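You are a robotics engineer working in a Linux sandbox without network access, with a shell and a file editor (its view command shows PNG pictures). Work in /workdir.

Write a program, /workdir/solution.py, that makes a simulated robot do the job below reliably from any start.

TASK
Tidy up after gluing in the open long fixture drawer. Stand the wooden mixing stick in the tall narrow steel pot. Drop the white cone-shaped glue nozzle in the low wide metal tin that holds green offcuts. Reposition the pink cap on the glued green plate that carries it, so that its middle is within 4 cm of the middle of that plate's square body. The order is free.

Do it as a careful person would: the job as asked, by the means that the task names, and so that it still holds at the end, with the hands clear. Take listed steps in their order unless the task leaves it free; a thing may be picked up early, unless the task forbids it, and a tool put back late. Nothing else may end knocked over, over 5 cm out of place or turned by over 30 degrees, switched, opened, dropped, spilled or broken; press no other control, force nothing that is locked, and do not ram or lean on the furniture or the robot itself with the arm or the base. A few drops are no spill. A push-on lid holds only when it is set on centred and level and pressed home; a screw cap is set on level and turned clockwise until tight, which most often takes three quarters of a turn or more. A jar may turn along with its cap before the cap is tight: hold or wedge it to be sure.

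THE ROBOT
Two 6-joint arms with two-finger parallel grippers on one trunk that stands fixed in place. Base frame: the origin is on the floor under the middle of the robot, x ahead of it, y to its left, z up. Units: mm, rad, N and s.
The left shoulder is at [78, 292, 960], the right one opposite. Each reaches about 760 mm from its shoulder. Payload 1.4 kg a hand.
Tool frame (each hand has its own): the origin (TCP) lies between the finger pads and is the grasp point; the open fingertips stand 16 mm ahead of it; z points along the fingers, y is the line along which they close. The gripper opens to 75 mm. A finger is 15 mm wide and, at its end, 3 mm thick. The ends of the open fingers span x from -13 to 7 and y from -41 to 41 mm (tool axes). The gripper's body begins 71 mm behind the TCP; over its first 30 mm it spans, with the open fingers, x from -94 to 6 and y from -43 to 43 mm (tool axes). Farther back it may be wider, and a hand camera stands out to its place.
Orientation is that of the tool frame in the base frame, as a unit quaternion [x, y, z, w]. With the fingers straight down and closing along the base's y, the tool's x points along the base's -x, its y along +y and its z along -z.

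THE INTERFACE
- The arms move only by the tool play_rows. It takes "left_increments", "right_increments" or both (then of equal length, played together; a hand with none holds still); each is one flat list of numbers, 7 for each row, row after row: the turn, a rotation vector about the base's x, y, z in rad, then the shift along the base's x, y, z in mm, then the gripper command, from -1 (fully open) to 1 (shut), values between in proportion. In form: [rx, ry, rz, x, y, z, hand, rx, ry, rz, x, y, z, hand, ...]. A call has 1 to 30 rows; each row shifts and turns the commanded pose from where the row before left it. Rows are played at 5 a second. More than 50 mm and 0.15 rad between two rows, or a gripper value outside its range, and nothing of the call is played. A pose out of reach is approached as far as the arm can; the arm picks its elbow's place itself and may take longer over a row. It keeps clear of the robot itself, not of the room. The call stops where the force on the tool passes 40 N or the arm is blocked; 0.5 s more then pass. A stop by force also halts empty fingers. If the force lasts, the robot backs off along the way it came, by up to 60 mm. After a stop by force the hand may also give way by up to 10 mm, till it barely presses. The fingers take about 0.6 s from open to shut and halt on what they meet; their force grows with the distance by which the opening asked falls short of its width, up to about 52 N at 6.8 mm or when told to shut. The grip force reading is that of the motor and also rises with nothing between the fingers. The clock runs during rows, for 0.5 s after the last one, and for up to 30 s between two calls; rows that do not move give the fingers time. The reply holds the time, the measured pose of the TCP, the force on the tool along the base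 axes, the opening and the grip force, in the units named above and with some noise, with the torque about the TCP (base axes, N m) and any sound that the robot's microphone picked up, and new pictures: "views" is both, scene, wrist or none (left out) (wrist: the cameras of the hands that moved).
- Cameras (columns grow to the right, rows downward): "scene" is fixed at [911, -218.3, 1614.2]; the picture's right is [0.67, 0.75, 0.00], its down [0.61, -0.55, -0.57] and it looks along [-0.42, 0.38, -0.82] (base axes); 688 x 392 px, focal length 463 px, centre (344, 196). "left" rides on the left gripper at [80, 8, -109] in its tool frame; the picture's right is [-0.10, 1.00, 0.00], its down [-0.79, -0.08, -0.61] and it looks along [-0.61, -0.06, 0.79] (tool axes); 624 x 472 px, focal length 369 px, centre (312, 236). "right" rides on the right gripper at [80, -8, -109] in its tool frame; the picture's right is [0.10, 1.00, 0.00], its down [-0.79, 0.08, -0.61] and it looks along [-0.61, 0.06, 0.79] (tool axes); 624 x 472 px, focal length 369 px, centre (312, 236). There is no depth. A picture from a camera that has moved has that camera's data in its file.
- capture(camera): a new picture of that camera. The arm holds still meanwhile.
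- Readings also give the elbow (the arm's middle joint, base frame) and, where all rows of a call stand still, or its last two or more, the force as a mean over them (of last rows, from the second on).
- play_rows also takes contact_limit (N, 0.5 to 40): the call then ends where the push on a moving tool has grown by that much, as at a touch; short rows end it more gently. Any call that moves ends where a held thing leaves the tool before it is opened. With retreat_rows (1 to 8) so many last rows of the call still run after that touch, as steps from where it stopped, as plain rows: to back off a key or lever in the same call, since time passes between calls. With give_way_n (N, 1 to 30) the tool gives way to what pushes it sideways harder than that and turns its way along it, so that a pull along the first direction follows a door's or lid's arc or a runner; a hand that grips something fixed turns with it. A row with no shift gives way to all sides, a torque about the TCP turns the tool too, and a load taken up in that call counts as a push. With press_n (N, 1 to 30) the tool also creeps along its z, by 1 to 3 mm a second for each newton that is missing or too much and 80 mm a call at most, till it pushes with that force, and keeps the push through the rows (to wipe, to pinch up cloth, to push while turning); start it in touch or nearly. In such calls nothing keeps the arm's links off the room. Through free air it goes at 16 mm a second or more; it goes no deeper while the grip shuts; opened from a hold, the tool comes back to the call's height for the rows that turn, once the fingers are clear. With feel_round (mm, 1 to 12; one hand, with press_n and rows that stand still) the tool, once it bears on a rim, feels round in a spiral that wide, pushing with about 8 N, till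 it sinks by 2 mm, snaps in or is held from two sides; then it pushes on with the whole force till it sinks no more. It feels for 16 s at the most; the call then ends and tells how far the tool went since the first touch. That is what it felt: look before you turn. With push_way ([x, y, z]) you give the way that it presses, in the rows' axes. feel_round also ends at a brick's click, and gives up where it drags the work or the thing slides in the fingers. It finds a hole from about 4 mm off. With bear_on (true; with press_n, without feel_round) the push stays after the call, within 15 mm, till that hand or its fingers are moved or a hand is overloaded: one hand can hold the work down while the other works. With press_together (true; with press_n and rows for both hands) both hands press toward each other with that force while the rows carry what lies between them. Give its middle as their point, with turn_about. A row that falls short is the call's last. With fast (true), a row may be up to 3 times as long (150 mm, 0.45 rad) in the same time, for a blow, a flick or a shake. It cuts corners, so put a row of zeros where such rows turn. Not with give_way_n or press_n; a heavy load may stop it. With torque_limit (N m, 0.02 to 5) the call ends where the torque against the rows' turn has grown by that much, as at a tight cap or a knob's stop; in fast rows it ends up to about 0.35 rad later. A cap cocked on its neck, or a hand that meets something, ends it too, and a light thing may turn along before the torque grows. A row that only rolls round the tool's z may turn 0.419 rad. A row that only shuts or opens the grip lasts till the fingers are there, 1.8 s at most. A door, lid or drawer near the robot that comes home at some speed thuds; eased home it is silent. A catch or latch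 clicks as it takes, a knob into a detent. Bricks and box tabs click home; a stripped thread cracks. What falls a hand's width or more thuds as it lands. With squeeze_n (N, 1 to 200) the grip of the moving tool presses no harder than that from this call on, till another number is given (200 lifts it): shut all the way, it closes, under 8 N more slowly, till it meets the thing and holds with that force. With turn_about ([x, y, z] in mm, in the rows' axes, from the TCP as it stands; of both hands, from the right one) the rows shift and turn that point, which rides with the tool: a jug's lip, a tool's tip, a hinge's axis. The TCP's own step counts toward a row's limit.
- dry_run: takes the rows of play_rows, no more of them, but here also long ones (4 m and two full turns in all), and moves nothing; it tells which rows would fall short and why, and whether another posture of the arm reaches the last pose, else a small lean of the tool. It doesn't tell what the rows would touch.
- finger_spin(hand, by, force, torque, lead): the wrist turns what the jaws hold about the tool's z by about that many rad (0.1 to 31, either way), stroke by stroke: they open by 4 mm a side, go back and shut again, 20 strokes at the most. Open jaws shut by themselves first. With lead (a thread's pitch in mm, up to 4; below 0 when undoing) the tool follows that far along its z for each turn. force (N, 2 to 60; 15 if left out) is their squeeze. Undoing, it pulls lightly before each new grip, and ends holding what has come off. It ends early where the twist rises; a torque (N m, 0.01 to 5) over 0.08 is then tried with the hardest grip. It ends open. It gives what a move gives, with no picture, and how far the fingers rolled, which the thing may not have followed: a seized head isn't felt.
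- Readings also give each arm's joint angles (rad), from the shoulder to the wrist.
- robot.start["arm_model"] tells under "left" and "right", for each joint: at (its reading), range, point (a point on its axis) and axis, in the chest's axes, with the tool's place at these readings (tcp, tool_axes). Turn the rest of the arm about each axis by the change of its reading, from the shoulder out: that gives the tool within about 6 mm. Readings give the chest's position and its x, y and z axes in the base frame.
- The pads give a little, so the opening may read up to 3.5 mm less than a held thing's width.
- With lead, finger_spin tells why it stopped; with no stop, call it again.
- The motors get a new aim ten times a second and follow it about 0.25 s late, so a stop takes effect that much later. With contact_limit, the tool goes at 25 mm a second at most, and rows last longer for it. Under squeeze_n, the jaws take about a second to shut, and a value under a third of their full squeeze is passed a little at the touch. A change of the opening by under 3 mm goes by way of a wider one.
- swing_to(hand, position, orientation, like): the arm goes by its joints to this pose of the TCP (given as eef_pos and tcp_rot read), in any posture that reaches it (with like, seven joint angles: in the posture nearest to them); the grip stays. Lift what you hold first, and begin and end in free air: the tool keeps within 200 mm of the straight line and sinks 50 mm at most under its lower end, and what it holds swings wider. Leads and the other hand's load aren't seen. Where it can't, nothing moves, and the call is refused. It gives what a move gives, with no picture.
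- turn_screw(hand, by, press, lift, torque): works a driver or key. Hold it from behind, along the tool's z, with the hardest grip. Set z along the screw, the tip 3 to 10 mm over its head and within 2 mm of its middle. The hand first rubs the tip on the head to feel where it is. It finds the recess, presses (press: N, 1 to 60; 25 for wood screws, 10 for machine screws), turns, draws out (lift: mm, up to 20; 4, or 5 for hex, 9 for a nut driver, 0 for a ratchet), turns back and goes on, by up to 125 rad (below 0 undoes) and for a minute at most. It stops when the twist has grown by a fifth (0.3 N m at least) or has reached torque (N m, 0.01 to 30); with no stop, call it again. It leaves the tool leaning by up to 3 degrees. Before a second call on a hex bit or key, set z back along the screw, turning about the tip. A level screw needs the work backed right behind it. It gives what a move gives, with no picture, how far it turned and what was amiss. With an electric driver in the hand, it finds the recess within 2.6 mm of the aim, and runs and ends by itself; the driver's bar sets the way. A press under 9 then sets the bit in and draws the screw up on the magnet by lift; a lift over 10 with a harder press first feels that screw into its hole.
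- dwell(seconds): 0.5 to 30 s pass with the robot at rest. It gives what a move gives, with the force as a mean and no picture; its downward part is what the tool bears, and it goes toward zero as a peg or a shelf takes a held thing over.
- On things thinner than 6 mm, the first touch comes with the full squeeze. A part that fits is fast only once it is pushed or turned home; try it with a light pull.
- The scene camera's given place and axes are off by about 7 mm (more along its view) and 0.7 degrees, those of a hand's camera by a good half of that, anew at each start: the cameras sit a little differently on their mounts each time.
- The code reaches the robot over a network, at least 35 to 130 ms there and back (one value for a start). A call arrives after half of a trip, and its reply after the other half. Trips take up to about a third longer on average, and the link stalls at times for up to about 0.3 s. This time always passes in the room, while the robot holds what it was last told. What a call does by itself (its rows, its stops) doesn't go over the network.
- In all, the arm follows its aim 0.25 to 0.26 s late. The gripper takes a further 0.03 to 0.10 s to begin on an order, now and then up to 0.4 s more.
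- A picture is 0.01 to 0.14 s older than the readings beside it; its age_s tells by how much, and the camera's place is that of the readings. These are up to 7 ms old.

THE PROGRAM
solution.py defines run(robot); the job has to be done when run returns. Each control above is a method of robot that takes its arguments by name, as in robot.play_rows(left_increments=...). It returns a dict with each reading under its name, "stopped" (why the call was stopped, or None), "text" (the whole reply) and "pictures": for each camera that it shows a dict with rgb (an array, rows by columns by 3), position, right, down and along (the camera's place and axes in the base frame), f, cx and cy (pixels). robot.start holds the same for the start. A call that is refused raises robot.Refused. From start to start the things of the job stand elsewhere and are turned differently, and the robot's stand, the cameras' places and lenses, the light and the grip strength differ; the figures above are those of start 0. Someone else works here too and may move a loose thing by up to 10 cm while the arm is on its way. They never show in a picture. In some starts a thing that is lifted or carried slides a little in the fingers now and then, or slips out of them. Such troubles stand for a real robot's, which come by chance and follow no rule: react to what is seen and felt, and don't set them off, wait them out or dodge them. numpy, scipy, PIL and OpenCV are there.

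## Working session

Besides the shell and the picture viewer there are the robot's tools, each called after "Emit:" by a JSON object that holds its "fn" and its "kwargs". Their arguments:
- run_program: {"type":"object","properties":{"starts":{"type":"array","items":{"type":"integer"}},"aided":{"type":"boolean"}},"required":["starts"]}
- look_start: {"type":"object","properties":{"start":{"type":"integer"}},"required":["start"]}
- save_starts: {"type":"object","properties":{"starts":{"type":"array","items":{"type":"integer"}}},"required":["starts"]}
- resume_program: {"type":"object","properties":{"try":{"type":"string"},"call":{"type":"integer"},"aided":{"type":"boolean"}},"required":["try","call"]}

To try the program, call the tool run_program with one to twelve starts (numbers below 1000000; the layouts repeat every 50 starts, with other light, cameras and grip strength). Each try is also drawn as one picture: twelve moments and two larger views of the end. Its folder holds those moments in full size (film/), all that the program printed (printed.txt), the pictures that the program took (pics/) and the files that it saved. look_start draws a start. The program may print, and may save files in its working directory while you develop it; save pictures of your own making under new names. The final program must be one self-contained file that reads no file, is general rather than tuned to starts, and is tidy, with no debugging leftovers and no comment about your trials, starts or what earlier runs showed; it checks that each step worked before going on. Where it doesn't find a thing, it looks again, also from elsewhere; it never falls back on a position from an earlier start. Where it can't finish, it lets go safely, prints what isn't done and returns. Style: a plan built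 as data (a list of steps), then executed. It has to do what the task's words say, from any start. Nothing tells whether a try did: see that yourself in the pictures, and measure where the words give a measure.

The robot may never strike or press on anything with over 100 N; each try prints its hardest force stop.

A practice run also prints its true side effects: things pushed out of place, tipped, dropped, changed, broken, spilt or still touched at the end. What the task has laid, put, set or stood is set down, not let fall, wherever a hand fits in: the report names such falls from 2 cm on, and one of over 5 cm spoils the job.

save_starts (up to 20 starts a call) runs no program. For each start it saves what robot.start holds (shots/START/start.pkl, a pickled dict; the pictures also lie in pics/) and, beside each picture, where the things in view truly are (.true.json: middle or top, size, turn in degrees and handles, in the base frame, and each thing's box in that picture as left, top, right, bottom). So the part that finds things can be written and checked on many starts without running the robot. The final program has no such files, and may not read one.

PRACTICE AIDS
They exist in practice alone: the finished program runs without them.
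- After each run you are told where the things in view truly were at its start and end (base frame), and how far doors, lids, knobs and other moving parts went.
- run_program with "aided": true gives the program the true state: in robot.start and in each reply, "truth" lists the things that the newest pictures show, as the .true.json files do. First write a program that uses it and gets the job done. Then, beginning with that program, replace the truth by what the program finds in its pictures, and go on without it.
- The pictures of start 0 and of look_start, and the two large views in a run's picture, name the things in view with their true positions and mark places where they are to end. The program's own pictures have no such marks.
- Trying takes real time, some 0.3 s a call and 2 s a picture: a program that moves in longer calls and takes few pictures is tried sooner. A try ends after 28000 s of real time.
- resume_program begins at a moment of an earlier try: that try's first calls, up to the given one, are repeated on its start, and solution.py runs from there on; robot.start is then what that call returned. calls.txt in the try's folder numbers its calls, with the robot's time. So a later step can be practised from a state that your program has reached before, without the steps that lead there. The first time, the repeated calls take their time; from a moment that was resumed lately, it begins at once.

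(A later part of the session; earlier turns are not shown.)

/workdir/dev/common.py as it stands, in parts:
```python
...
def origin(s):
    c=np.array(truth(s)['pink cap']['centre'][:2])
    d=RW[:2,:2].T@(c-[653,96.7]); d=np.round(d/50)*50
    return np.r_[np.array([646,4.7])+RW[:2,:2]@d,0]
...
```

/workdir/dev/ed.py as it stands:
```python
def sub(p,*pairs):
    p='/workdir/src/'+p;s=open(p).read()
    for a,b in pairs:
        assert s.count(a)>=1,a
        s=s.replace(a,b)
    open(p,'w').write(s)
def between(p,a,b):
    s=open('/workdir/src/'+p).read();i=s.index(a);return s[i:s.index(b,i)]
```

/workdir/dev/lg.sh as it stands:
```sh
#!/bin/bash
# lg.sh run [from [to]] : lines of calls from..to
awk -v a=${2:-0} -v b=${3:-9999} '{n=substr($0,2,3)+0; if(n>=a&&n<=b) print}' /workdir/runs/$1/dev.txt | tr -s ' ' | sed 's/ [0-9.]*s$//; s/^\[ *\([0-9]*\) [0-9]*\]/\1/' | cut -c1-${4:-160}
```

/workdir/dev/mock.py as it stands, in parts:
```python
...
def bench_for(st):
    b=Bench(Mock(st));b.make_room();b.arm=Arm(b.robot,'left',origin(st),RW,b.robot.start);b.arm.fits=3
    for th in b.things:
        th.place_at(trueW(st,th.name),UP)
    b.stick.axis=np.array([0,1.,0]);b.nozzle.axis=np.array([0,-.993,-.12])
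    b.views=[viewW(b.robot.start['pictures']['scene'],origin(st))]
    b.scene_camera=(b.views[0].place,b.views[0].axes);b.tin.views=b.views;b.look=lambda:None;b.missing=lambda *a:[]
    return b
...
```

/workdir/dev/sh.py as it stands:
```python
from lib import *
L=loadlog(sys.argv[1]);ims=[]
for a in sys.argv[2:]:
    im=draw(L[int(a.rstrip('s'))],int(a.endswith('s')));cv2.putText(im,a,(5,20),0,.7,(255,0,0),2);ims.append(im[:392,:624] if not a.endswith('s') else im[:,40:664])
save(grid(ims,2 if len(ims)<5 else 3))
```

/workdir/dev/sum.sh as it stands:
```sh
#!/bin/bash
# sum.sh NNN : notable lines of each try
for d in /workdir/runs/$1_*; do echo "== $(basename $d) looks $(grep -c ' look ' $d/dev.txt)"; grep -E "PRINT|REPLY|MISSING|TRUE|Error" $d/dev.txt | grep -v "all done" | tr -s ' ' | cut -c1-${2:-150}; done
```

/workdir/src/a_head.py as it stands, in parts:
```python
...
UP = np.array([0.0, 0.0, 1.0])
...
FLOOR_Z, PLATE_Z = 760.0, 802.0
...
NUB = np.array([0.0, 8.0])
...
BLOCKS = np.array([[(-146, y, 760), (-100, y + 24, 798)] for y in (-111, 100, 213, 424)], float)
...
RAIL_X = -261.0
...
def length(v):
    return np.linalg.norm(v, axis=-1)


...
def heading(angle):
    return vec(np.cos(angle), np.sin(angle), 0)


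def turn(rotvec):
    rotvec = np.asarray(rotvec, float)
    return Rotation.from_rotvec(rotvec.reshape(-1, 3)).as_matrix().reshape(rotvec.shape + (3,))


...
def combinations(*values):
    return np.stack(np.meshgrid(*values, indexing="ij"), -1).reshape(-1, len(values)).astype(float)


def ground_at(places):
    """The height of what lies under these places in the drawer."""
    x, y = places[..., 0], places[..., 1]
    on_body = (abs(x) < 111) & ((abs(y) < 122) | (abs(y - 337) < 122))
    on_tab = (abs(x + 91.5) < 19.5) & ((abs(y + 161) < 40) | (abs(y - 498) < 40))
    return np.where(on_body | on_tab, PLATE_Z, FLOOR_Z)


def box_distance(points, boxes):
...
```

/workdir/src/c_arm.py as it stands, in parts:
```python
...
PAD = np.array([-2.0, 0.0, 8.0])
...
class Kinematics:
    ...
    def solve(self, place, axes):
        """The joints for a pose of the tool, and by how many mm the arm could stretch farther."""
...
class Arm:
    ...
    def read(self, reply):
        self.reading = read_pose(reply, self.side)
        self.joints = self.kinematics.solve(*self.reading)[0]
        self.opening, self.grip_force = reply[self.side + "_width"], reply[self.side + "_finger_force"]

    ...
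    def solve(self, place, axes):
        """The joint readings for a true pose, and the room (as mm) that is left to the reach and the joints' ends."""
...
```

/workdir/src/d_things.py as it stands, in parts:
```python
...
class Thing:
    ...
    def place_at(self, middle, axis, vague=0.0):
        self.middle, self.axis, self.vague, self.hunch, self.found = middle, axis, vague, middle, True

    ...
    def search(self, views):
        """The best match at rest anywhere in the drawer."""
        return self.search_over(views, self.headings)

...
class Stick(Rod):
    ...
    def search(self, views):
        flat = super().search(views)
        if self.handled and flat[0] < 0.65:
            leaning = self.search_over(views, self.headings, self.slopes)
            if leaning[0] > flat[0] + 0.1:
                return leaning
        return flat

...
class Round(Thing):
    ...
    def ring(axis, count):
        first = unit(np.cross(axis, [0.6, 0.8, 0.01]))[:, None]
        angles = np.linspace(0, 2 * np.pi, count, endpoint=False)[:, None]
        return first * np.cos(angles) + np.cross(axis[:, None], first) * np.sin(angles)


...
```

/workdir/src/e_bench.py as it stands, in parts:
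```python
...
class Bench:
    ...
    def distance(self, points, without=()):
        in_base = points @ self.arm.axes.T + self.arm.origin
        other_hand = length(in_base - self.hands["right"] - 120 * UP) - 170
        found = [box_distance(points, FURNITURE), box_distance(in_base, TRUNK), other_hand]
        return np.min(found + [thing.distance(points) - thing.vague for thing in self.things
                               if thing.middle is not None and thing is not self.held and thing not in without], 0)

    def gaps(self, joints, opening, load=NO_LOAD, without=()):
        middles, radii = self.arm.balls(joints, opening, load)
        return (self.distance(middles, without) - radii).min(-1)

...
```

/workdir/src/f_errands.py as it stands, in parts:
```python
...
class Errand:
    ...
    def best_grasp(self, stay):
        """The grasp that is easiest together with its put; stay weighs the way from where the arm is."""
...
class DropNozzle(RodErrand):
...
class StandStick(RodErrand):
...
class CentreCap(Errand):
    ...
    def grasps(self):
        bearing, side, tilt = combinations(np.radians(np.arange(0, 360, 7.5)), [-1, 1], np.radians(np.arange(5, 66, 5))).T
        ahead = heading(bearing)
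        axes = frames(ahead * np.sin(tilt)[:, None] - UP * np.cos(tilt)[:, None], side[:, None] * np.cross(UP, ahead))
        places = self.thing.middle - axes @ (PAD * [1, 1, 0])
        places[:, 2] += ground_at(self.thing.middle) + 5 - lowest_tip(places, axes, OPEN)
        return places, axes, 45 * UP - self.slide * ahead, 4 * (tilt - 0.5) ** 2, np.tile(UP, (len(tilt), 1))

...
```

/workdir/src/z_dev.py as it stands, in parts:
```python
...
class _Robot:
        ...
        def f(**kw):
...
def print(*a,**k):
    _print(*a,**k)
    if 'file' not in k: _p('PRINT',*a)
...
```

Emit:
{"fn": "run_program", "kwargs": {"starts": [151,153,155,168,173,175,177,182,186,187], "aided": true}}

```text
start 151: the program ran to its end; ended at 380 s after 144 calls; force stops 0; side effects: none; picture: runs/027_start151/film.png
truly, at the start (base frame, mm): mixing stick middle [588.0, -15.0, 808.0], turned -45.0 degrees; stick pot middle [489.0, 0.0, 797.0], turned -139.0 degrees; glue nozzle middle [551.0, 125.0, 767.0], turned -45.0 degrees; scrap tin middle [734.0, 338.0, 785.0], turned -35.0 degrees; pink cap middle [724.0, 97.0, 815.0], turned -45.0 degrees; glued right-hand green plate middle [689.0, -23.0, 805.0], turned -45.0 degrees; rubber stamp middle [265.0, -640.0, 799.0], turned -40.0 degrees; short fixture drawer middle [591.0, -533.0, 750.0], slid to 0.0 (shut 0.0, open 420.0)
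truly, at the end (base frame, mm): mixing stick middle [487.0, -17.0, 831.0], turned -10.0 degrees; stick pot middle [489.0, 0.0, 797.0], turned -139.0 degrees; glue nozzle middle [730.0, 338.0, 790.0], turned 7.0 degrees; scrap tin middle [734.0, 338.0, 785.0], turned -35.0 degrees; pink cap middle [774.0, 56.0, 815.0], turned -44.0 degrees; glued right-hand green plate middle [690.0, -23.0, 805.0], turned -45.0 degrees; long fixture drawer middle [733.0, 209.0, 752.0], slid to 420.0 (shut 0.0, open 420.0); sprue offcut middle [737.0, 357.0, 780.0], turned -35.0 degrees; rubber stamp middle [265.0, -640.0, 799.0], turned -40.0 degrees; short fixture drawer middle [591.0, -533.0, 750.0], slid to 0.0 (shut 0.0, open 420.0); glued left-hand green plate middle [984.0, 272.0, 805.0], turned -45.0 degrees
truly, parts that move: short fixture drawer slides from 0 (shut) to 420 (open) mm: 0 at the start, 0 to 0 on the way, 0 at the end; long fixture drawer slides from 0 (shut) to 420 (open) mm: 420 at the start, 420 to 420 on the way, 420 at the end
set the pink cap on the plate's middle: there is no room to take the pink cap and put it down
set the pink cap on the plate's middle: there is no room to take the pink cap and put it down
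set the pink cap on the plate's middle: there is no room to take the pink cap and put it down
set the pink cap on the plate's middle: there is no room to take the pink cap and put it down
set the pink cap on the plate's middle: there is no room to take the pink cap and put it down
set the pink cap on the plate's middle: there is no room to take the pink cap and put it down
set the pink cap on the plate's middle: there is no room to take the pink cap and put it down
set the pink cap on the plate's middle: there is no room to take the pink cap and put it down
not done: set the pink cap on the plate's middle

start 153: the program ran to its end; ended at 249 s after 101 calls; force stops 0; side effects: none; picture: runs/027_start153/film.png
truly, at the start (base frame, mm): mixing stick middle [552.0, -50.0, 808.0], turned -45.0 degrees; stick pot middle [414.0, 21.0, 797.0], turned -16.0 degrees; glue nozzle middle [516.0, 90.0, 767.0], turned -45.0 degrees; scrap tin middle [668.0, 270.0, 785.0], turned -35.0 degrees; pink cap middle [688.0, 61.0, 815.0], turned -45.0 degrees; glued right-hand green plate middle [654.0, -58.0, 805.0], turned -45.0 degrees; sprue offcut middle [652.0, 262.0, 779.0], turned -35.0 degrees
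truly, at the end (base frame, mm): mixing stick middle [418.0, 4.0, 831.0], turned 102.0 degrees; stick pot middle [414.0, 21.0, 797.0], turned -16.0 degrees; glue nozzle middle [670.0, 269.0, 789.0], turned -31.0 degrees; scrap tin middle [668.0, 270.0, 785.0], turned -35.0 degrees; pink cap middle [688.0, -30.0, 815.0], turned -44.0 degrees; glued right-hand green plate middle [655.0, -58.0, 805.0], turned -45.0 degrees; long fixture drawer middle [697.0, 173.0, 752.0], slid to 420.0 (shut 0.0, open 420.0); sprue offcut middle [652.0, 262.0, 779.0], turned -35.0 degrees; sprue offcut middle [683.0, 259.0, 779.0], turned -35.0 degrees; glued left-hand green plate middle [948.0, 237.0, 805.0], turned -45.0 degrees; rubber stamp middle [230.0, -675.0, 799.0], turned -40.0 degrees
truly, parts that move: long fixture drawer slides from 0 (shut) to 420 (open) mm: 420 at the start, 420 to 420 on the way, 420 at the end
all done

start 155: the program ran to its end; ended at 271 s after 106 calls; force stops 0; side effects: none; picture: runs/027_start155/film.png
truly, at the start (base frame, mm): mixing stick middle [552.0, 20.0, 808.0], turned -45.0 degrees; stick pot middle [422.0, 98.0, 797.0], turned 111.0 degrees; glue nozzle middle [516.0, 160.0, 767.0], turned -45.0 degrees; scrap tin middle [613.0, 247.0, 785.0], turned -34.0 degrees; pink cap middle [688.0, 132.0, 815.0], turned -45.0 degrees; glued right-hand green plate middle [654.0, 13.0, 805.0], turned -45.0 degrees; rubber stamp middle [230.0, -605.0, 799.0], turned -40.0 degrees; short fixture drawer middle [556.0, -498.0, 750.0], slid to 0.0 (shut 0.0, open 420.0); sprue offcut middle [597.0, 239.0, 779.0], turned -34.0 degrees; sprue offcut middle [614.0, 265.0, 779.0], turned -34.0 degrees; sprue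 offcut middle [628.0, 237.0, 779.0], turned -34.0 degrees; ink pad middle [297.0, -700.0, 768.0], turned -45.0 degrees; glued left-hand green plate middle [665.0, -571.0, 805.0], turned -45.0 degrees
truly, at the end (base frame, mm): mixing stick middle [410.0, 86.0, 831.0], turned 47.0 degrees; stick pot middle [422.0, 98.0, 797.0], turned 111.0 degrees; glue nozzle middle [610.0, 246.0, 790.0], turned -41.0 degrees; scrap tin middle [613.0, 247.0, 785.0], turned -34.0 degrees; pink cap middle [683.0, 47.0, 815.0], turned -70.0 degrees; glued right-hand green plate middle [655.0, 13.0, 805.0], turned -45.0 degrees; sprue offcut middle [628.0, 237.0, 779.0], turned -34.0 degrees; sprue offcut middle [614.0, 265.0, 779.0], turned -34.0 degrees; long fixture drawer middle [697.0, 244.0, 752.0], slid to 420.0 (shut 0.0, open 420.0); rubber stamp middle [230.0, -605.0, 799.0], turned -40.0 degrees; short fixture drawer middle [556.0, -498.0, 750.0], slid to 0.0 (shut 0.0, open 420.0); glued left-hand green plate middle [948.0, 307.0, 805.0], turned -45.0 degrees; ink pad middle [297.0, -700.0, 768.0], turned -45.0 degrees; glued left-hand green plate middle [665.0, -571.0, 805.0], turned -45.0 degrees
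truly, parts that move: short fixture drawer slides from 0 (shut) to 420 (open) mm: 0 at the start, 0 to 0 on the way, 0 at the end; long fixture drawer slides from 0 (shut) to 420 (open) mm: 420 at the start, 420 to 420 on the way, 420 at the end
all done

start 168: the program ran to its end; ended at 245 s after 92 calls; force stops 0; side effects: none; picture: runs/027_start168/film.png
truly, at the start (base frame, mm): mixing stick middle [552.0, -50.0, 808.0], turned -45.0 degrees; stick pot middle [380.0, -14.0, 797.0], turned 129.0 degrees; glue nozzle middle [516.0, 89.0, 767.0], turned -45.0 degrees; scrap tin middle [677.0, 228.0, 785.0], turned -141.0 degrees; pink cap middle [688.0, 61.0, 815.0], turned -45.0 degrees; glued right-hand green plate middle [654.0, -58.0, 805.0], turned -45.0 degrees
truly, at the end (base frame, mm): mixing stick middle [394.0, -24.0, 831.0], turned -38.0 degrees; stick pot middle [380.0, -14.0, 797.0], turned 129.0 degrees; glue nozzle middle [677.0, 230.0, 789.0], turned -121.0 degrees; scrap tin middle [677.0, 228.0, 785.0], turned -140.0 degrees; pink cap middle [673.0, -13.0, 815.0], turned -39.0 degrees; glued right-hand green plate middle [654.0, -58.0, 805.0], turned -45.0 degrees; sprue offcut middle [664.0, 216.0, 779.0], turned -141.0 degrees; long fixture drawer middle [697.0, 173.0, 752.0], slid to 420.0 (shut 0.0, open 420.0); sprue offcut middle [695.0, 221.0, 779.0], turned -140.0 degrees; sprue offcut middle [674.0, 245.0, 779.0], turned -141.0 degrees; glued left-hand green plate middle [948.0, 236.0, 805.0], turned -45.0 degrees; rubber stamp middle [230.0, -675.0, 799.0], turned -40.0 degrees
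truly, parts that move: long fixture drawer slides from 0 (shut) to 420 (open) mm: 420 at the start, 420 to 420 on the way, 420 at the end
all done

start 173: the program ran to its end; ended at 274 s after 100 calls; force stops 0; side effects: none; picture: runs/027_start173/film.png
truly, at the start (base frame, mm): mixing stick middle [552.0, -50.0, 808.0], turned -45.0 degrees; stick pot middle [386.0, -3.0, 797.0], turned 132.0 degrees; glue nozzle middle [516.0, 90.0, 767.0], turned -45.0 degrees; scrap tin middle [711.0, 302.0, 785.0], turned 41.0 degrees; pink cap middle [688.0, 61.0, 815.0], turned -45.0 degrees; glued right-hand green plate middle [654.0, -58.0, 805.0], turned -45.0 degrees
truly, at the end (base frame, mm): mixing stick middle [384.0, 0.0, 839.0], turned 38.0 degrees; stick pot middle [386.0, -3.0, 797.0], turned 132.0 degrees; glue nozzle middle [708.0, 304.0, 789.0], turned -67.0 degrees; scrap tin middle [711.0, 302.0, 785.0], turned 41.0 degrees; pink cap middle [686.0, -32.0, 815.0], turned -77.0 degrees; glued right-hand green plate middle [655.0, -58.0, 805.0], turned -45.0 degrees; long fixture drawer middle [697.0, 173.0, 752.0], slid to 420.0 (shut 0.0, open 420.0); sprue offcut middle [715.0, 284.0, 779.0], turned 41.0 degrees; sprue offcut middle [694.0, 307.0, 779.0], turned 41.0 degrees; glued left-hand green plate middle [948.0, 237.0, 805.0], turned -45.0 degrees; rubber stamp middle [230.0, -675.0, 799.0], turned -40.0 degrees
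truly, parts that move: long fixture drawer slides from 0 (shut) to 420 (open) mm: 420 at the start, 420 to 420 on the way, 420 at the end
all done

start 175: the program ran to its end; ended at 245 s after 95 calls; force stops 0; side effects: none; picture: runs/027_start175/film.png
truly, at the start (base frame, mm): mixing stick middle [552.0, -50.0, 808.0], turned -45.0 degrees; stick pot middle [446.0, -13.0, 797.0], turned 79.0 degrees; glue nozzle middle [516.0, 89.0, 767.0], turned -45.0 degrees; scrap tin middle [660.0, 218.0, 785.0], turned 2.0 degrees; pink cap middle [688.0, 61.0, 815.0], turned -45.0 degrees; glued right-hand green plate middle [654.0, -58.0, 805.0], turned -45.0 degrees; rubber stamp middle [230.0, -675.0, 799.0], turned -40.0 degrees; short fixture drawer middle [556.0, -568.0, 750.0], slid to 0.0 (shut 0.0, open 420.0); ink pad middle [297.0, -771.0, 768.0], turned -45.0 degrees; sprue offcut middle [651.0, 202.0, 779.0], turned 2.0 degrees; sprue offcut middle [650.0, 234.0, 779.0], turned 2.0 degrees
truly, at the end (base frame, mm): mixing stick middle [438.0, -29.0, 831.0], turned -35.0 degrees; stick pot middle [446.0, -13.0, 797.0], turned 79.0 degrees; glue nozzle middle [658.0, 222.0, 789.0], turned -80.0 degrees; scrap tin middle [660.0, 218.0, 785.0], turned 2.0 degrees; pink cap middle [679.0, -29.0, 815.0], turned -36.0 degrees; glued right-hand green plate middle [655.0, -58.0, 805.0], turned -45.0 degrees; sprue offcut middle [652.0, 202.0, 779.0], turned 2.0 degrees; long fixture drawer middle [697.0, 173.0, 752.0], slid to 420.0 (shut 0.0, open 420.0); sprue offcut middle [678.0, 219.0, 779.0], turned 2.0 degrees; sprue offcut middle [650.0, 234.0, 779.0], turned 2.0 degrees; rubber stamp middle [230.0, -675.0, 799.0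], turned -40.0 degrees; glued left-hand green plate middle [948.0, 236.0, 805.0], turned -45.0 degrees; short fixture drawer middle [556.0, -568.0, 750.0], slid to 0.0 (shut 0.0, open 420.0); ink pad middle [297.0, -771.0, 768.0], turned -45.0 degrees
truly, parts that move: short fixture drawer slides from 0 (shut) to 420 (open) mm: 0 at the start, 0 to 0 on the way, 0 at the end; long fixture drawer slides from 0 (shut) to 420 (open) mm: 420 at the start, 420 to 420 on the way, 420 at the end
all done

start 177: the program ran to its end; ended at 287 s after 104 calls; force stops 0; side effects: none; picture: runs/027_start177/film.png
truly, at the start (base frame, mm): mixing stick middle [552.0, -50.0, 808.0], turned -45.0 degrees; stick pot middle [433.0, -25.0, 797.0], turned 106.0 degrees; glue nozzle middle [516.0, 90.0, 767.0], turned -45.0 degrees; scrap tin middle [737.0, 320.0, 785.0], turned -171.0 degrees; pink cap middle [688.0, 61.0, 815.0], turned -45.0 degrees; glued right-hand green plate middle [654.0, -58.0, 805.0], turned -45.0 degrees
truly, at the end (base frame, mm): mixing stick middle [431.0, -42.0, 832.0], turned 22.0 degrees; stick pot middle [434.0, -25.0, 797.0], turned 106.0 degrees; glue nozzle middle [737.0, 319.0, 789.0], turned -69.0 degrees; scrap tin middle [737.0, 320.0, 785.0], turned -171.0 degrees; pink cap middle [686.0, -22.0, 815.0], turned -35.0 degrees; glued right-hand green plate middle [655.0, -58.0, 805.0], turned -45.0 degrees; long fixture drawer middle [697.0, 173.0, 752.0], slid to 419.8 (shut 0.0, open 420.0); sprue offcut middle [719.0, 317.0, 779.0], turned -171.0 degrees; sprue offcut middle [748.0, 306.0, 779.0], turned -171.0 degrees; glued left-hand green plate middle [948.0, 236.0, 805.0], turned -45.0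 degrees; rubber stamp middle [230.0, -675.0, 799.0], turned -40.0 degrees
truly, parts that move: long fixture drawer slides from 0 (shut) to 420 (open) mm: 420 at the start, 419.8 to 420 on the way, 419.8 at the end
all done

start 182: the program ran to its end; ended at 236 s after 86 calls; force stops 0; side effects: none; picture: runs/027_start182/film.png
truly, at the start (base frame, mm): mixing stick middle [552.0, -50.0, 808.0], turned -45.0 degrees; stick pot middle [440.0, -10.0, 797.0], turned -104.0 degrees; glue nozzle middle [516.0, 90.0, 767.0], turned -45.0 degrees; scrap tin middle [608.0, 156.0, 785.0], turned 120.0 degrees; pink cap middle [688.0, 61.0, 815.0], turned -45.0 degrees; glued right-hand green plate middle [654.0, -58.0, 805.0], turned -45.0 degrees; sprue offcut middle [600.0, 141.0, 779.0], turned 120.0 degrees; sprue offcut middle [599.0, 172.0, 779.0], turned 120.0 degrees; sprue offcut middle [626.0, 157.0, 779.0], turned 120.0 degrees
truly, at the end (base frame, mm): mixing stick middle [437.0, -15.0, 839.0], turned -25.0 degrees; stick pot middle [440.0, -10.0, 797.0], turned -104.0 degrees; glue nozzle middle [607.0, 158.0, 789.0], turned -86.0 degrees; scrap tin middle [608.0, 156.0, 785.0], turned 120.0 degrees; pink cap middle [688.0, -31.0, 815.0], turned -76.0 degrees; glued right-hand green plate middle [655.0, -58.0, 805.0], turned -45.0 degrees; sprue offcut middle [600.0, 141.0, 779.0], turned 120.0 degrees; sprue offcut middle [627.0, 156.0, 779.0], turned 122.0 degrees; sprue offcut middle [599.0, 172.0, 779.0], turned 120.0 degrees; long fixture drawer middle [697.0, 173.0, 752.0], slid to 420.0 (shut 0.0, open 420.0); glued left-hand green plate middle [948.0, 237.0, 805.0], turned -45.0 degrees; rubber stamp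 middle [230.0, -675.0, 799.0], turned -40.0 degrees
truly, parts that move: long fixture drawer slides from 0 (shut) to 420 (open) mm: 420 at the start, 420 to 420 on the way, 420 at the end
all done

start 186: the program ran to its end; ended at 278 s after 103 calls; force stops 0; side effects: none; picture: runs/027_start186/film.png
truly, at the start (base frame, mm): mixing stick middle [552.0, 20.0, 808.0], turned -45.0 degrees; stick pot middle [438.0, 91.0, 797.0], turned 65.0 degrees; glue nozzle middle [516.0, 160.0, 767.0], turned -45.0 degrees; scrap tin middle [711.0, 349.0, 785.0], turned -154.0 degrees; pink cap middle [688.0, 132.0, 815.0], turned -45.0 degrees; glued right-hand green plate middle [654.0, 13.0, 805.0], turned -45.0 degrees
truly, at the end (base frame, mm): mixing stick middle [436.0, 74.0, 832.0], turned 16.0 degrees; stick pot middle [438.0, 90.0, 797.0], turned 65.0 degrees; glue nozzle middle [706.0, 348.0, 789.0], turned -29.0 degrees; scrap tin middle [711.0, 349.0, 785.0], turned -154.0 degrees; pink cap middle [679.0, 43.0, 815.0], turned -36.0 degrees; glued right-hand green plate middle [654.0, 13.0, 805.0], turned -45.0 degrees; long fixture drawer middle [697.0, 244.0, 752.0], slid to 419.9 (shut 0.0, open 420.0); sprue offcut middle [694.0, 341.0, 779.0], turned -154.0 degrees; sprue offcut middle [712.0, 367.0, 779.0], turned -154.0 degrees; glued left-hand green plate middle [948.0, 307.0, 805.0], turned -45.0 degrees; rubber stamp middle [230.0, -605.0, 799.0], turned -40.0 degrees
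truly, parts that move: long fixture drawer slides from 0 (shut) to 420 (open) mm: 420 at the start, 419.9 to 420 on the way, 419.9 at the end
all done

start 187: the program ran to its end; ended at 278 s after 102 calls; force stops 0; side effects: none; picture: runs/027_start187/film.png
truly, at the start (base frame, mm): mixing stick middle [482.0, 20.0, 808.0], turned -45.0 degrees; stick pot middle [353.0, 46.0, 797.0], turned -179.0 degrees; glue nozzle middle [445.0, 160.0, 767.0], turned -45.0 degrees; scrap tin middle [645.0, 349.0, 785.0], turned 57.0 degrees; pink cap middle [618.0, 132.0, 815.0], turned -45.0 degrees; glued right-hand green plate middle [583.0, 13.0, 805.0], turned -45.0 degrees; short fixture drawer middle [485.0, -498.0, 750.0], slid to 0.0 (shut 0.0, open 420.0); glued left-hand green plate middle [594.0, -571.0, 805.0], turned -45.0 degrees
truly, at the end (base frame, mm): mixing stick middle [356.0, 29.0, 832.0], turned -10.0 degrees; stick pot middle [353.0, 46.0, 797.0], turned -179.0 degrees; glue nozzle middle [646.0, 348.0, 789.0], turned -53.0 degrees; scrap tin middle [645.0, 349.0, 785.0], turned 57.0 degrees; pink cap middle [623.0, 42.0, 815.0], turned -27.0 degrees; glued right-hand green plate middle [585.0, 12.0, 805.0], turned -45.0 degrees; long fixture drawer middle [627.0, 244.0, 752.0], slid to 419.5 (shut 0.0, open 420.0); short fixture drawer middle [485.0, -498.0, 750.0], slid to 0.0 (shut 0.0, open 420.0); sprue offcut middle [654.0, 333.0, 779.0], turned 57.0 degrees; sprue offcut middle [627.0, 350.0, 779.0], turned 57.0 degrees; glued left-hand green plate middle [594.0, -571.0, 805.0], turned -45.0 degrees; glued left-hand green plate middle [878.0, 306.0, 805.0], turned -45.0 degrees
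truly, parts that move: short fixture drawer slides from 0 (shut) to 420 (open) mm: 0 at the start, 0 to 0 on the way, 0 at the end; long fixture drawer slides from 0 (shut) to 420 (open) mm: 420 at the start, 419.5 to 420 on the way, 419.5 at the end
all done
```

```bash
cd /workdir && dev/sum.sh 027 130 | grep -v "no room" | grep -E "TRUE moved (pink|scrap|stick pot)|MISS|REPLY" | head; cd dev; export OMP_NUM_THREADS=1 OPENBLAS_NUM_THREADS=1; cat > capmap.py <<'P'
from mock import *
rows={}
for st in map(int,sys.argv[1:]):
    b=bench_for(st);e=CentreCap(b,b.cap)
    rows.setdefault('h',[]).append(('st %d o%s'%(st,origin(st)[:2].round())).ljust(27))
    for y in (86,66,46,26,6,-14):
        o=''
        for x in (-75,-50,-25,-10,5,20,35,50):
            b.cap.place_at(np.array([x,y,815.]),UP)
            try:
                p,R,way,hold=e.best_grasp(1);q,room=b.arm.solve(p,R);o+='%3d'%min(b.gaps(q,e.opening,without=[e.thing]),room)
            except Trouble: o+='  .'
        rows.setdefault(y,[]).append(o+'   ')
for k,v in rows.items(): print(str(k).rjust(4),*v)
P
python capmap.py 1 3 5 0 6; python - <<'P'
from lib import *
print(sorted({tuple(origin(s)[:2].round()) for s in range(40)}))
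P
```

```text
[ 43 164] TRUE moved pink cap [-60.1 70.4 815. ] -> [ 4.2 76.8 815. ] [0. 0. 1.]
[ 44 165] MISSING ['pink cap']
[ 8 20] TRUE moved pink cap [-60.1 69.5 815. ] -> [ 4.2 53.2 815. ] [0. 0. 1.]
[ 56 150] TRUE moved pink cap [ 4.2 53.2 815. ] -> [ 5.6 57.5 815. ] [0. 0. 1.]
[ 54 164] TRUE moved pink cap [-60.3 69.7 815. ] -> [-56.1 69.7 815. ] [0. 0. 1.]
[ 7 28] TRUE moved pink cap [-60.1 69.5 815. ] -> [-55.2 49. 815. ] [0. 0. 1.]
[ 8 31] TRUE moved pink cap [-55.2 49. 815. ] -> [-48.1 15.1 815. ] [0. 0. 1.]
[ 50 148] TRUE moved pink cap [-60.1 69.5 815. ] -> [-58.7 72.3 815. ] [0. 0. 1.]
[ 61 168] TRUE moved pink cap [ -1.4 5.2 815. ] -> [ -2.8 -0.5 815. ] [0. 0. 1.]
[ 82 233] TRUE moved pink cap [ 6.7 9.4 815. ] -> [ 8.1 9.4 818. ] [ 0. -0. 1.]
   h st 1 o[717.   5.]           st 3 o[681. -31.]           st 5 o[681.  40.]           st 0 o[646.   5.]           st 6 o[646.  75.]          
  86  11 11  .  .  .  .  .  .     11 11 11  3  .  .  .  .     12 12 12 11  1  .  .  .     13 13 13 12  8  .  .  .     14 14 14 13 13  0  .  .   
  66  11 11  3  .  .  .  .  .     11 11 11  7  .  .  .  .     12 12 12 11  7  .  .  .     13 13 13 13 11  2  .  .     14 14 14 14 13  9  .  .   
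  46  11 11 11  0  .  .  .  .     11 11 11  9  1  .  .  .     12 12 12 12  8  .  .  .     13 13 13 13 11  4  .  .     15 14 14 14 14 11  2  .   
  26  11 11 11  8  .  .  .  .     11 11 11  9  6  .  .  .     13 13 12 12  8  .  .  .     13 13 13 13 13  4  .  .     14 14 14 14 14 13  7  .   
   6  10  7  9 11  2  .  .  .      9 11 11 11  6  .  .  .     14 11 12 12 11  1  .  .     11 13 13 13 13  7  .  .     15 14 14 14 14 13  9  .   
 -14  10  9 10 11  6  .  .  .     11 12 10 12  6  .  .  .     13 12 13 12 11  4  .  .     13 13 13 13 13 13  .  .     14 15 14 14 14 14  9  4   
[(np.float64(611.0), np.float64(40.0)), (np.float64(646.0), np.float64(5.0)), (np.float64(646.0), np.float64(75.0)), (np.float64(681.0), np.float64(-31.0)), (np.float64(681.0), np.float64(40.0)), (np.float64(717.0), np.float64(5.0))]
```

```bash
cd /workdir/dev; export OMP_NUM_THREADS=1 OPENBLAS_NUM_THREADS=1; python - <<'P'
from ed import *
sub('f_errands.py',
("""        bearing, side, tilt = combinations(np.radians(np.arange(0, 360, 7.5)), [-1, 1], np.radians(np.arange(5, 66, 5))).T
""","""        bearing, side, tilt, short = combinations(np.radians(np.arange(0, 360, 7.5)), [-1, 1], np.radians(np.arange(5, 71, 5)), [0, 9, 17, 24]).T
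"""),
("""        places = self.thing.middle - axes @ (PAD * [1, 1, 0])
""","""        places = self.thing.middle - axes @ (PAD * [1, 1, 0]) - (short * np.sin(tilt))[:, None] * ahead
"""),
("4 * (tilt - 0.5) ** 2, np.tile","4 * (tilt - 0.5) ** 2 + 0.03 * short ** 2, np.tile"))
P
time python capmap.py 1 3 5 0 6; grep -l "8.1 *9.4 *818" ../runs/027*/dev.txt
```

```text
   h st 1 o[717.   5.]           st 3 o[681. -31.]           st 5 o[681.  40.]           st 0 o[646.   5.]           st 6 o[646.  75.]          
  86  11 11  8  2  .  .  .  .     11 11 11 11  5  0  .  .     12 12 12 11  8  7  .  .     13 13 13 12 12  8  2  .     14 14 14 13 13  7  7  .   
  66  11 11 11  4  0  .  .  .     11 11 11 11  1  1  .  .     12 12 12 11 10  8  .  .     13 13 13 13 11 11  5  .     14 14 14 14 13 14  8  1   
  46  11 11 11  9  2  .  .  .     11 11 11  9  9  6  .  .     12 12 12 12 10  8  0  .     13 13 13 13 11  9  7  .     15 14 14 14 14 11  9  7   
  26  11 11 11 11  4  3  .  .     11 11 11  9  9  6  0  .     13 13 12 12  8  8  3  .     13 13 13 13 13  9  3  .     14 14 14 14 14 13  9  6   
   6  11  7  9 11  9  3  .  .      9 11 11 11  9  6  0  .     14 11 12 12 11  7  7  .     11 13 13 13 13  9  6  .     15 14 14 14 14 13  9  5   
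 -14  10  9 10 11 11  6  .  .     11 12 10 12 11  6  0  .     13 12 13 12 11  9  7  .     13 13 13 13 13  9  6  3     14 15 14 14 14 14  9  8   
../runs/027_start187/dev.txt
real	0m32.196s
user	0m30.309s
sys	0m1.868s
```

```bash
cd /workdir/dev; export OMP_NUM_THREADS=1 OPENBLAS_NUM_THREADS=1; cat > mc.py <<'P'
from mock import *
rng=np.random.default_rng(int(sys.argv[1]))
def free(b,th):
    if isinstance(th,Rod): P=th.middle+np.linspace(-th.half,th.half,9)[:,None]*th.axis;r=np.interp(np.linspace(-th.half,th.half,9),*th.profile.T)
    else: P=th.middle+th.ring(UP[None],16)[0]*th.radius;r=0
    if any((o.distance(P)-r).min()<3 or (isinstance(o,Round) and length((P-o.middle)[:,:2]).min()<o.radius) for o in b.things if o is not th): return False
    if th is b.cap: return (ground_at(P)==PLATE_Z).all()
    if th is b.stick: return (ground_at(P)==PLATE_Z).mean()>.85 and length(P[:,:2]-NUB).min()>14
    return ((P[:,0]+r<-113)&(P[:,0]-r>RAIL_X)&(P[:,1]>-228)&(box_distance(P*[1,1,0]+UP*780,BLOCKS)>r+1)).all()
for name in sys.argv[2:]:
    bad=[];N=70
    for k in range(N):
        st=int(rng.integers(40));b=bench_for(st);th=getattr(b,name);m0,a0=th.middle,th.axis
        for _ in range(500):
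            th.place_at(m0+heading(rng.uniform(0,7))*rng.uniform(30,100),turn(UP*rng.uniform(-.35,.35))@a0)
            if free(b,th): break
        else: continue
        for e in [DropNozzle(b,b.nozzle,b.tin),CentreCap(b,b.cap),StandStick(b,b.stick,b.pot)]:
            try:
                p,R,way,hold=e.best_grasp(1);q,room=b.arm.solve(p,R);g=b.gaps(q,e.opening,without=[e.thing])
                if g<2.5: bad.append('%d:%s~%s%s'%(st,e.thing.name[-3:],int(g),th.middle[:2].astype(int)))
            except Trouble: bad.append('%d:%s%s'%(st,e.thing.name[-3:],th.middle[:2].astype(int)))
            if e.thing is b.cap: b.cap.place_at(np.array([0,5,815.]),UP)
            if e.thing is b.nozzle: b.nozzle.middle=None
    print(name,len(bad),'of',N,*bad,flush=True)
P
(python mc.py 1 stick nozzle cap > m1.txt & python mc.py 2 pot tin > m2.txt; wait; cat m1.txt m2.txt | tr -s ' '); cd ..; dev/lg.sh 027_start187 74 86 130 | grep -v search_
```

```text
stick 16 of 70 18:cap[-43 -58] 36:cap[-22 -55] 11:cap[-45 -47] 18:cap[-51 -54] 14:cap[-13 -31] 2:cap[-12 -55] 39:cap[-39 -54] 19:cap[ 3 -57] 21:cap[ -7 -38] 21:ick~1[ -7 -38] 3:cap[ 0 -58] 20:cap[ -9 -45] 37:cap[ -4 -67] 17:cap[-43 -30] 37:cap[ -5 -65] 34:cap[-26 -62]
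nozzle 2 of 70 31:zle~2[-141 4] 8:zle~1[-157 -4]
cap 0 of 70
pot 0 of 70
tin 3 of 70 33:zle~2[-158 40] 5:zle[-189 21] 20:zle~0[-187 4]
79 miss [ 0. 0.5 1.1 -1.7 -0.1 -0. ] [ 0.6 -0.2 -8.1]
80 miss [-0. 0.5 1. -1.6 -0.2 -0.1] [ 0.5 -0.2 -7.8]
81 miss [-0.1 0.6 0.7 -1.3 -0.3 -0.1] [ 0.8 -0.3 -7.5]
82 TRUE moved mixing stick [ -76.8 -105.1 808. ] -> [ -85.3 -105.1 809. ] [-0. -1. -0.]
82 TRUE moved pink cap [ 6.7 9.4 815. ] -> [ 8.1 9.4 818. ] [ 0. -0. 1.]
82 grip 0 -> 7.7
83 TRUE moved pink cap [ 8.1 9.4 818. ] -> [ 7.4 10.1 815. ] [0. 0. 1.]
83 miss [-0. -0.1 -1.9 1.6 -0.4 0.1] [ 3.2 -0.7 9.2]
84 miss [ 0.1 -0.6 -0.5 1.1 -0.2 0. ] [-1.4 -1.1 6.9]
84 put [-187. -181.3 881.1] z [0.79, -0.59, -0.15] axis [-0.11, 0.11, -0.99] gap 19 room 62
```

```bash
cd /workdir/dev; python - <<'P'
import glob,pickle,numpy as np,re
for d in sorted(glob.glob('../runs/02[67]_start*')):
    F=pickle.load(open(d+'/fric.pkl','rb'));txt=open(d+'/dev.txt').read()
    i=[k for k,f in enumerate(F) if 3<f['opening']<13][0]
    g=[l for l in txt.split('\n') if '] grasp' in l][-1];y=eval(re.search(r'y (\[.*?\])',g)[1])
    print(d[17:].ljust(3),'lean%3.0f'%np.degrees(np.arcsin(abs(y[2]))),'miss',*['%5.1f'%f['miss'][2] for f in F[i-3:i+3]],'Fz',*['%3.0f'%f['force'][2] for f in F[i-4:i+2]],'off %.0f'%F[i-1]['offset'][2])
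P
```

```text
29  lean 25 miss  -4.8  -4.6  -4.7  -1.7   9.8   3.4 Fz   0   2   3   2   3  -3 off -6
35  lean 15 miss  -4.5  -5.2  -4.5  -2.1   9.0   4.7 Fz  -0   3   2   3   3  -2 off -3
36  lean 15 miss  -3.4  -3.3  -3.3  -1.3   7.3   3.6 Fz   1   3   5   2   2  -2 off -4
37  lean 10 miss  -3.2  -3.3  -3.1  -0.4   4.2   2.4 Fz   1   3   4   4   2  -2 off -2
38  lean 25 miss  -4.5  -4.1  -3.9  -0.8   9.9   2.3 Fz   0   2   3   3   2  -3 off -3
39  lean 15 miss  -2.6  -2.5  -2.2   0.6   5.2   3.9 Fz  -2   2   2   2   2  -2 off -2
61  lean 10 miss  -2.3  -2.2  -2.2  -0.6   4.9   3.4 Fz  -0   2   3   3   2  -1 off -2
65  lean 15 miss  -4.6  -4.5  -4.2  -2.1  11.0   2.6 Fz   2   3   3   4   4  -2 off -5
71  lean 25 miss  -5.5  -4.5  -4.3  -0.8  10.7   1.5 Fz   1   2   1   2   2  -3 off -3
81  lean  5 miss  -2.0   0.8  -2.2  -0.2   2.2   1.5 Fz   1   3   0   3   1  -2 off 2
151 lean 25 miss  -5.4  -5.2  -5.1  -1.4  13.2   2.7 Fz   2   2   4   3   2  -2 off -3
153 lean 25 miss  -5.4  -3.9  -3.9  -0.4   9.8   4.5 Fz   0   1   4   2   2  -2 off -3
155 lean 15 miss  -3.3  -3.2  -3.1   0.3   7.3   1.5 Fz   1   2   3   5   1  -2 off -0
168 lean 25 miss  -3.7  -3.6  -3.6  -0.6   5.1   1.4 Fz   0   1   3   2   1  -2 off -0
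173 lean 25 miss  -4.9  -3.7  -3.5   0.3   7.7   1.6 Fz  -0   1   1   2   3  -3 off -2
175 lean 25 miss  -4.8  -4.8  -4.5  -1.7  11.8   2.3 Fz   1   1   5   3   3  -3 off -3
177 lean 25 miss  -5.9  -5.6  -5.4  -4.2  13.7   2.2 Fz  -0   3   5   4   3  -3 off -6
182 lean 25 miss  -3.6  -3.1  -3.1  -3.1   4.7   1.6 Fz  -0   1   1   2   2  -2 off -0
186 lean 15 miss  -3.6  -3.5  -3.4  -1.4   7.0   2.2 Fz  -2   3   3   3   2  -2 off -1
187 lean  5 miss  -8.1  -7.8  -7.5  -6.2   9.2   6.9 Fz   0   5   7   8   6  -1 off -5
```

```bash
cd /workdir; dev/lg.sh 027_start187 66 80 150; cd dev; export OMP_NUM_THREADS=1; n=$(grep " look " ../runs/027_start187/dev.txt | awk -F'[][]' '{split($2,a," "); if(a[1]<79) k=NR-1} END{print k}'); python sh.py 027_start187 $n ${n}s
```

```text
67 grip 0 -> 0.2
70 look 13 sup 58 fits 5 [ -7 -24 926]
70 search_over pink cap 2 0.47 err [10.1 11.5 0. ] 0deg
70 grasp [ -77.4 -147.8 817. ] z [0.09, 0.0, -1.0] y [1.0, 0.01, 0.09] hold [40. -0. 9.5] gap 10 room 51
72 look 14 sup 39 fits 6 [ -83 -151 877]
72 grasp [ -76.3 -145.7 817. ] z [0.09, 0.0, -1.0] y [1.0, 0.01, 0.09] hold [40. 0. 9.5] gap 10 room 46
79 miss [ 0. 0.5 1.1 -1.7 -0.1 -0. ] [ 0.6 -0.2 -8.1]
80 miss [-0. 0.5 1. -1.6 -0.2 -0.1] [ 0.5 -0.2 -7.8]
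```

View /workdir/dev/a.png

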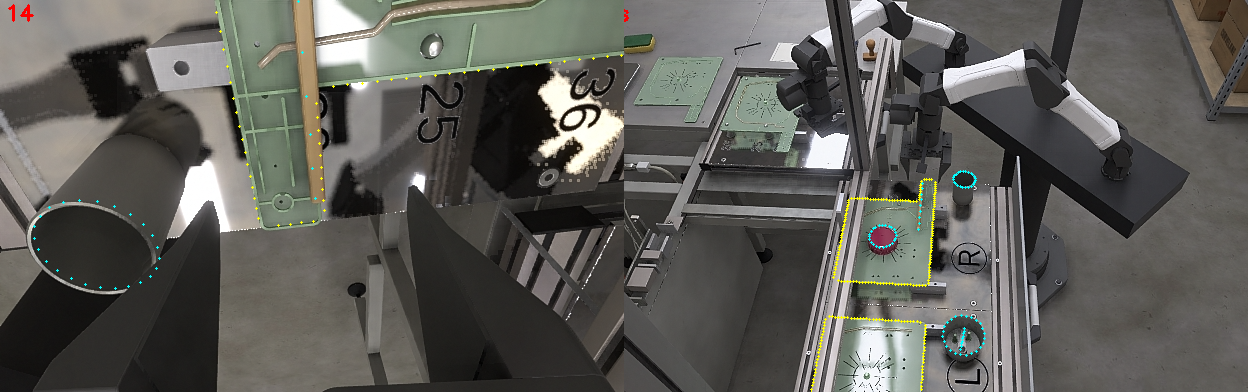

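```bash
cd /workdir; grep " look " runs/027_start187/dev.txt | tr -s ' ' | cut -c1-60 | awk '{printf "%s; ",$0}'; echo; for d in runs/02[0-7]_start*; do [ -f $d/dev.txt ] && grep " look " $d/dev.txt | sed 's/.*look \([0-9]*\) sup \([0-9]*\) fits \([0-9]*\).*/\1 \2 \3/' | awk -v r=$(basename $d) '{if($3<p) printf "%s:look%s(sup%s) ",r,$1,$2; p=$3}'; done; echo; sed -n 125,175p src/b_view.py; cd dev; python sh.py 027_start187 12 13
```

```text
[ 3 9] look 0 sup 97 fits 1 [-140 -131 965]; [ 5 15] look 1 sup 181 fits 2 [-182 138 968]; [ 7 21] look 2 sup 50 fits 3 [-85 36 875]; [ 10 39] look 3 sup 70 fits 4 [-135 35 856]; [ 14 70] look 4 sup 76 fits 5 [-240 252 942]; [ 17 82] look 5 sup 73 fits 6 [-159 -144 894]; [ 19 90] look 6 sup 62 fits 7 [-168 278 871]; [ 21 100] look 7 sup 55 fits 8 [-189 -165 927]; [ 23 109] look 8 sup 45 fits 9 [-204 -16 845]; [ 36 132] look 9 sup 71 fits 10 [-195 265 885]; [ 45 154] look 10 sup 89 fits 11 [-200 221 895]; [ 48 162] look 11 sup 120 fits 12 [-113 77 866]; [ 58 181] look 12 sup 45 fits 13 [ 0 6 859]; [ 70 209] look 13 sup 58 fits 5 [ -7 -24 926]; [ 72 214] look 14 sup 39 fits 6 [ -83 -151 877]; [ 88 246] look 15 sup 0 fits 6 [-175 -192 972]; [100 273] look 16 sup 111 fits 7 [-221 -147 979]; [102 278] look 17 sup 62 fits 8 [-130 26 891]; 
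020_start27:look18(sup58) 022_start31:look9(sup63) 022_start31:look335(sup75) 022_start31:look365(sup93) 022_start31:look400(sup74) 023_start31:look61(sup52) 023_start31:look65(sup47) 023_start31:look68(sup111) 023_start31:look71(sup82) 023_start31:look74(sup46) 023_start32:look25(sup72) 023_start32:look28(sup46) 023_start32:look31(sup80) 023_start32:look35(sup51) 023_start32:look38(sup62) 023_start32:look41(sup34) 023_start32:look44(sup55) 027_start187:look13(sup58) 
def edge_probes(view, field, edges, reach, strict):
    """For each edge point near the part in sight: how its pixel moves outward with the camera, how steeply the
    field falls at the returned steps along its normal, and where it goes on. If strict, mere lines don't count."""
    points, along, out = edges
    ahead = (points - view.place) @ view.axes[:, 2] > 50
    points, along, out = points[ahead], along[ahead], out[ahead]
    pixels, local = view.pixel(points), (points - view.place) @ view.axes
    normal = unit(view.pixel(points + along) - pixels)[:, ::-1] * [1, -1]
    normal *= np.sign(dot(view.pixel(points + out) - pixels, normal))[:, None]
    pull = np.c_[normal, -dot(normal, local[:, :2] / local[:, 2:])] * view.focal / local[:, 2:]
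    steps = np.arange(-reach - 5, reach + 28, 0.25)
    probes = pixels[:, None] + normal[:, None] * steps[:, None]
    values = view.sample(field, probes)
    clear = (minimum_filter1d(view.sample(view.clear, probes), 17, axis=1) > 0.99) & (abs(steps) <= reach)
    fall = np.clip(-10 * gaussian_filter1d(values, 4, axis=1, order=1), 0, 1.2) * clear
    fall *= 1 - strict * ramp(np.roll(uniform_filter1d(values, 97, axis=1), -60, 1), 0.2, 0.5)
    goes_on = strict * ramp(np.roll(minimum_filter1d(values, 25, axis=1), -8, 1), 0.4, 0.8) * clear
    used = clear.any(1)
    return np.c_[np.cross(pull, local), -pull][used], steps, fall[used], goes_on[used]


def fit_camera(view, field, edges, spread, strict=True):
    """Moves the view's camera so that the edges lie where the field falls off.
    spread is the covariance of that move beforehand. Returns the move, its covariance afterwards
    and the number of points that support it, or None if the edges don't fit."""
    before, firmness, chance = (view.place, view.axes), np.linalg.inv(spread), np.random.default_rng(0)
    slope, steps, fall, goes_on = edge_probes(view, field, edges, 90, strict)
    if len(slope) < 15:
        return None
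    worth = np.minimum(fall, 0.6) - 0.3 * goes_on
    elite = chance.multivariate_normal(np.zeros(6), 1.5 * spread, 8000)
    needed = np.interp(np.median((elite @ slope.T).std(0)), [8, 20], [15, 45])
    for _ in range(10):
        width = max(np.median((elite @ slope.T).std(0)) / 3, 1)
        trials = np.r_[elite, chance.multivariate_normal(elite.mean(0), 1.5 * np.cov(elite.T), 2500)]
        index = np.clip((trials @ slope.T - steps[0]) * 4 + 0.5, 0, len(steps) - 1).astype(int)
        gain = maximum_filter1d(worth, int(8 * width) + 1, axis=1)[np.arange(len(slope)), index]
        elite = trials[np.argsort(0.2 * dot(trials @ firmness, trials) - gain.sum(1))[:120]]
    move = elite[0]
    for reach in (6, 4, 2.5):
        view.shift(move)
        slope, steps, fall, goes_on = edge_probes(view, field, edges, reach, strict)
        view.place, view.axes = before
        best = (fall * np.exp(-0.25 * (steps / reach) ** 2)).argmax(1)
        found = fall.max(1, initial=0) > 0.25
        slope, wanted = slope[found], steps[best][found] + slope[found] @ move
        for _ in range(5):
            weight = 0.3 / (1 + (slope @ move - wanted) ** 2)
            left = np.linalg.inv(slope.T * weight @ slope + firmness)
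            move = left @ (slope.T * weight @ wanted)
    support = (abs(slope @ move - wanted) < 1.5).sum() - 2 * goes_on[:, abs(steps).argmin()].sum()
```

View /workdir/dev/a.png

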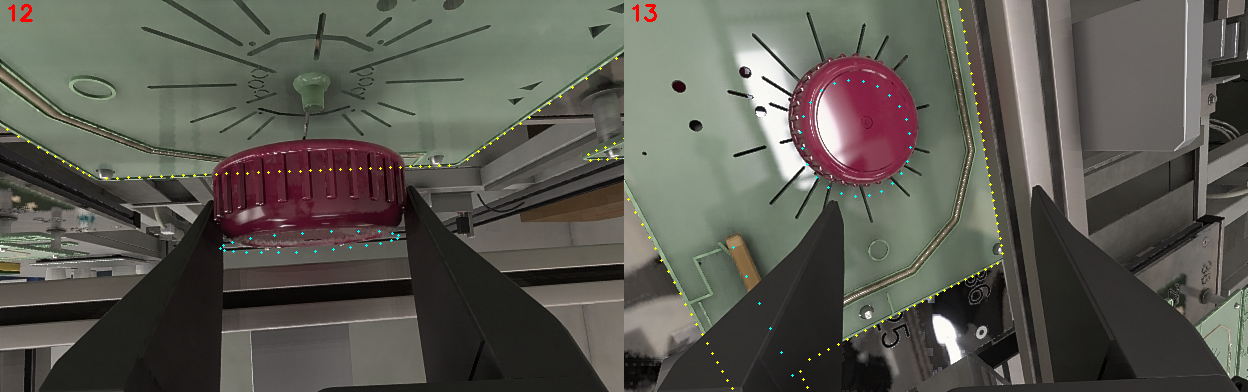

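Emit:
{"fn": "save_starts", "kwargs": {"starts": [187]}}

```text
shots/187: start.pkl, pics/000_scene.true.json, pics/000_right.true.json, pics/000_left.true.json
```

```bash
cd /workdir/dev; grep -l "\.see(" *.py; sed -n 176,182p ../src/b_view.py; f=$(grep -l "\.see(" *.py | tail -1); wc -l $f; head -30 $f
```

```text
f4.py
f5.py
k2.py
replay.py
    if support < max(needed, 0.4 * len(found)) or move @ firmness @ move > 45:
        return None
    view.shift(move)
    return move, left, support


def find_drawer(picture, strict):
24 replay.py
from lib import *
import re
def check(v,truth):
    out=[]
    v.shade([])
    for n in('pink cap','mixing stick','scrap tin','steel pot'):
        th=CLS[n]();th.middle,a=truth[NAMES[n]];th.axis=a if n=='mixing stick' else UP
        if abs(th.middle[2]-th.lying(np.array([[*th.middle[:2],0]]))[0][0,2])>3: continue
        if th.evidence(v,th.middle[None],th.axis[None],0)[1][0]<.6: continue
        sc,m,_=th.search_nearby([v]);out.append('%s%.0f%s'%(n.split()[1][0],length((m-th.middle)[:2]),'?' if sc<th.sure else ''))
    return ' '.join(out)
def replay(run,upto=99,verbose=True):
    st=int(run.split('start')[1]);S=start(st);L=loadlog(run)
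    class R: start=S
    arm=Arm(R,'left',origin(st),RW,S);V=[];txt=[]
    for i,e in enumerate(L[:upto]):
        t=e['views'][0];pic=dict(rgb=cv2.imdecode(t[0],1),f=t[1],cx=t[2][0],cy=t[2][1])
        arm.joints,arm.opening=e['joints'],e['opening'];arm.forget_posture();p0=arm.pose()[0]
        v=arm.see(pic,not e['held']);V.append(v)
        if verbose: txt.append('%d%s%s d%.0f %s'%(i,'' if v.fitted else 'NO',str(getattr(v,'stats','')).replace(' ',''),length(arm.pose()[0]-p0),check(v,e['truth'])))
    if verbose: print(run,' | '.join(txt))
    return L,V
if __name__=='__main__':
    for run in sys.argv[2:]: replay(run,int(sys.argv[1]))
```

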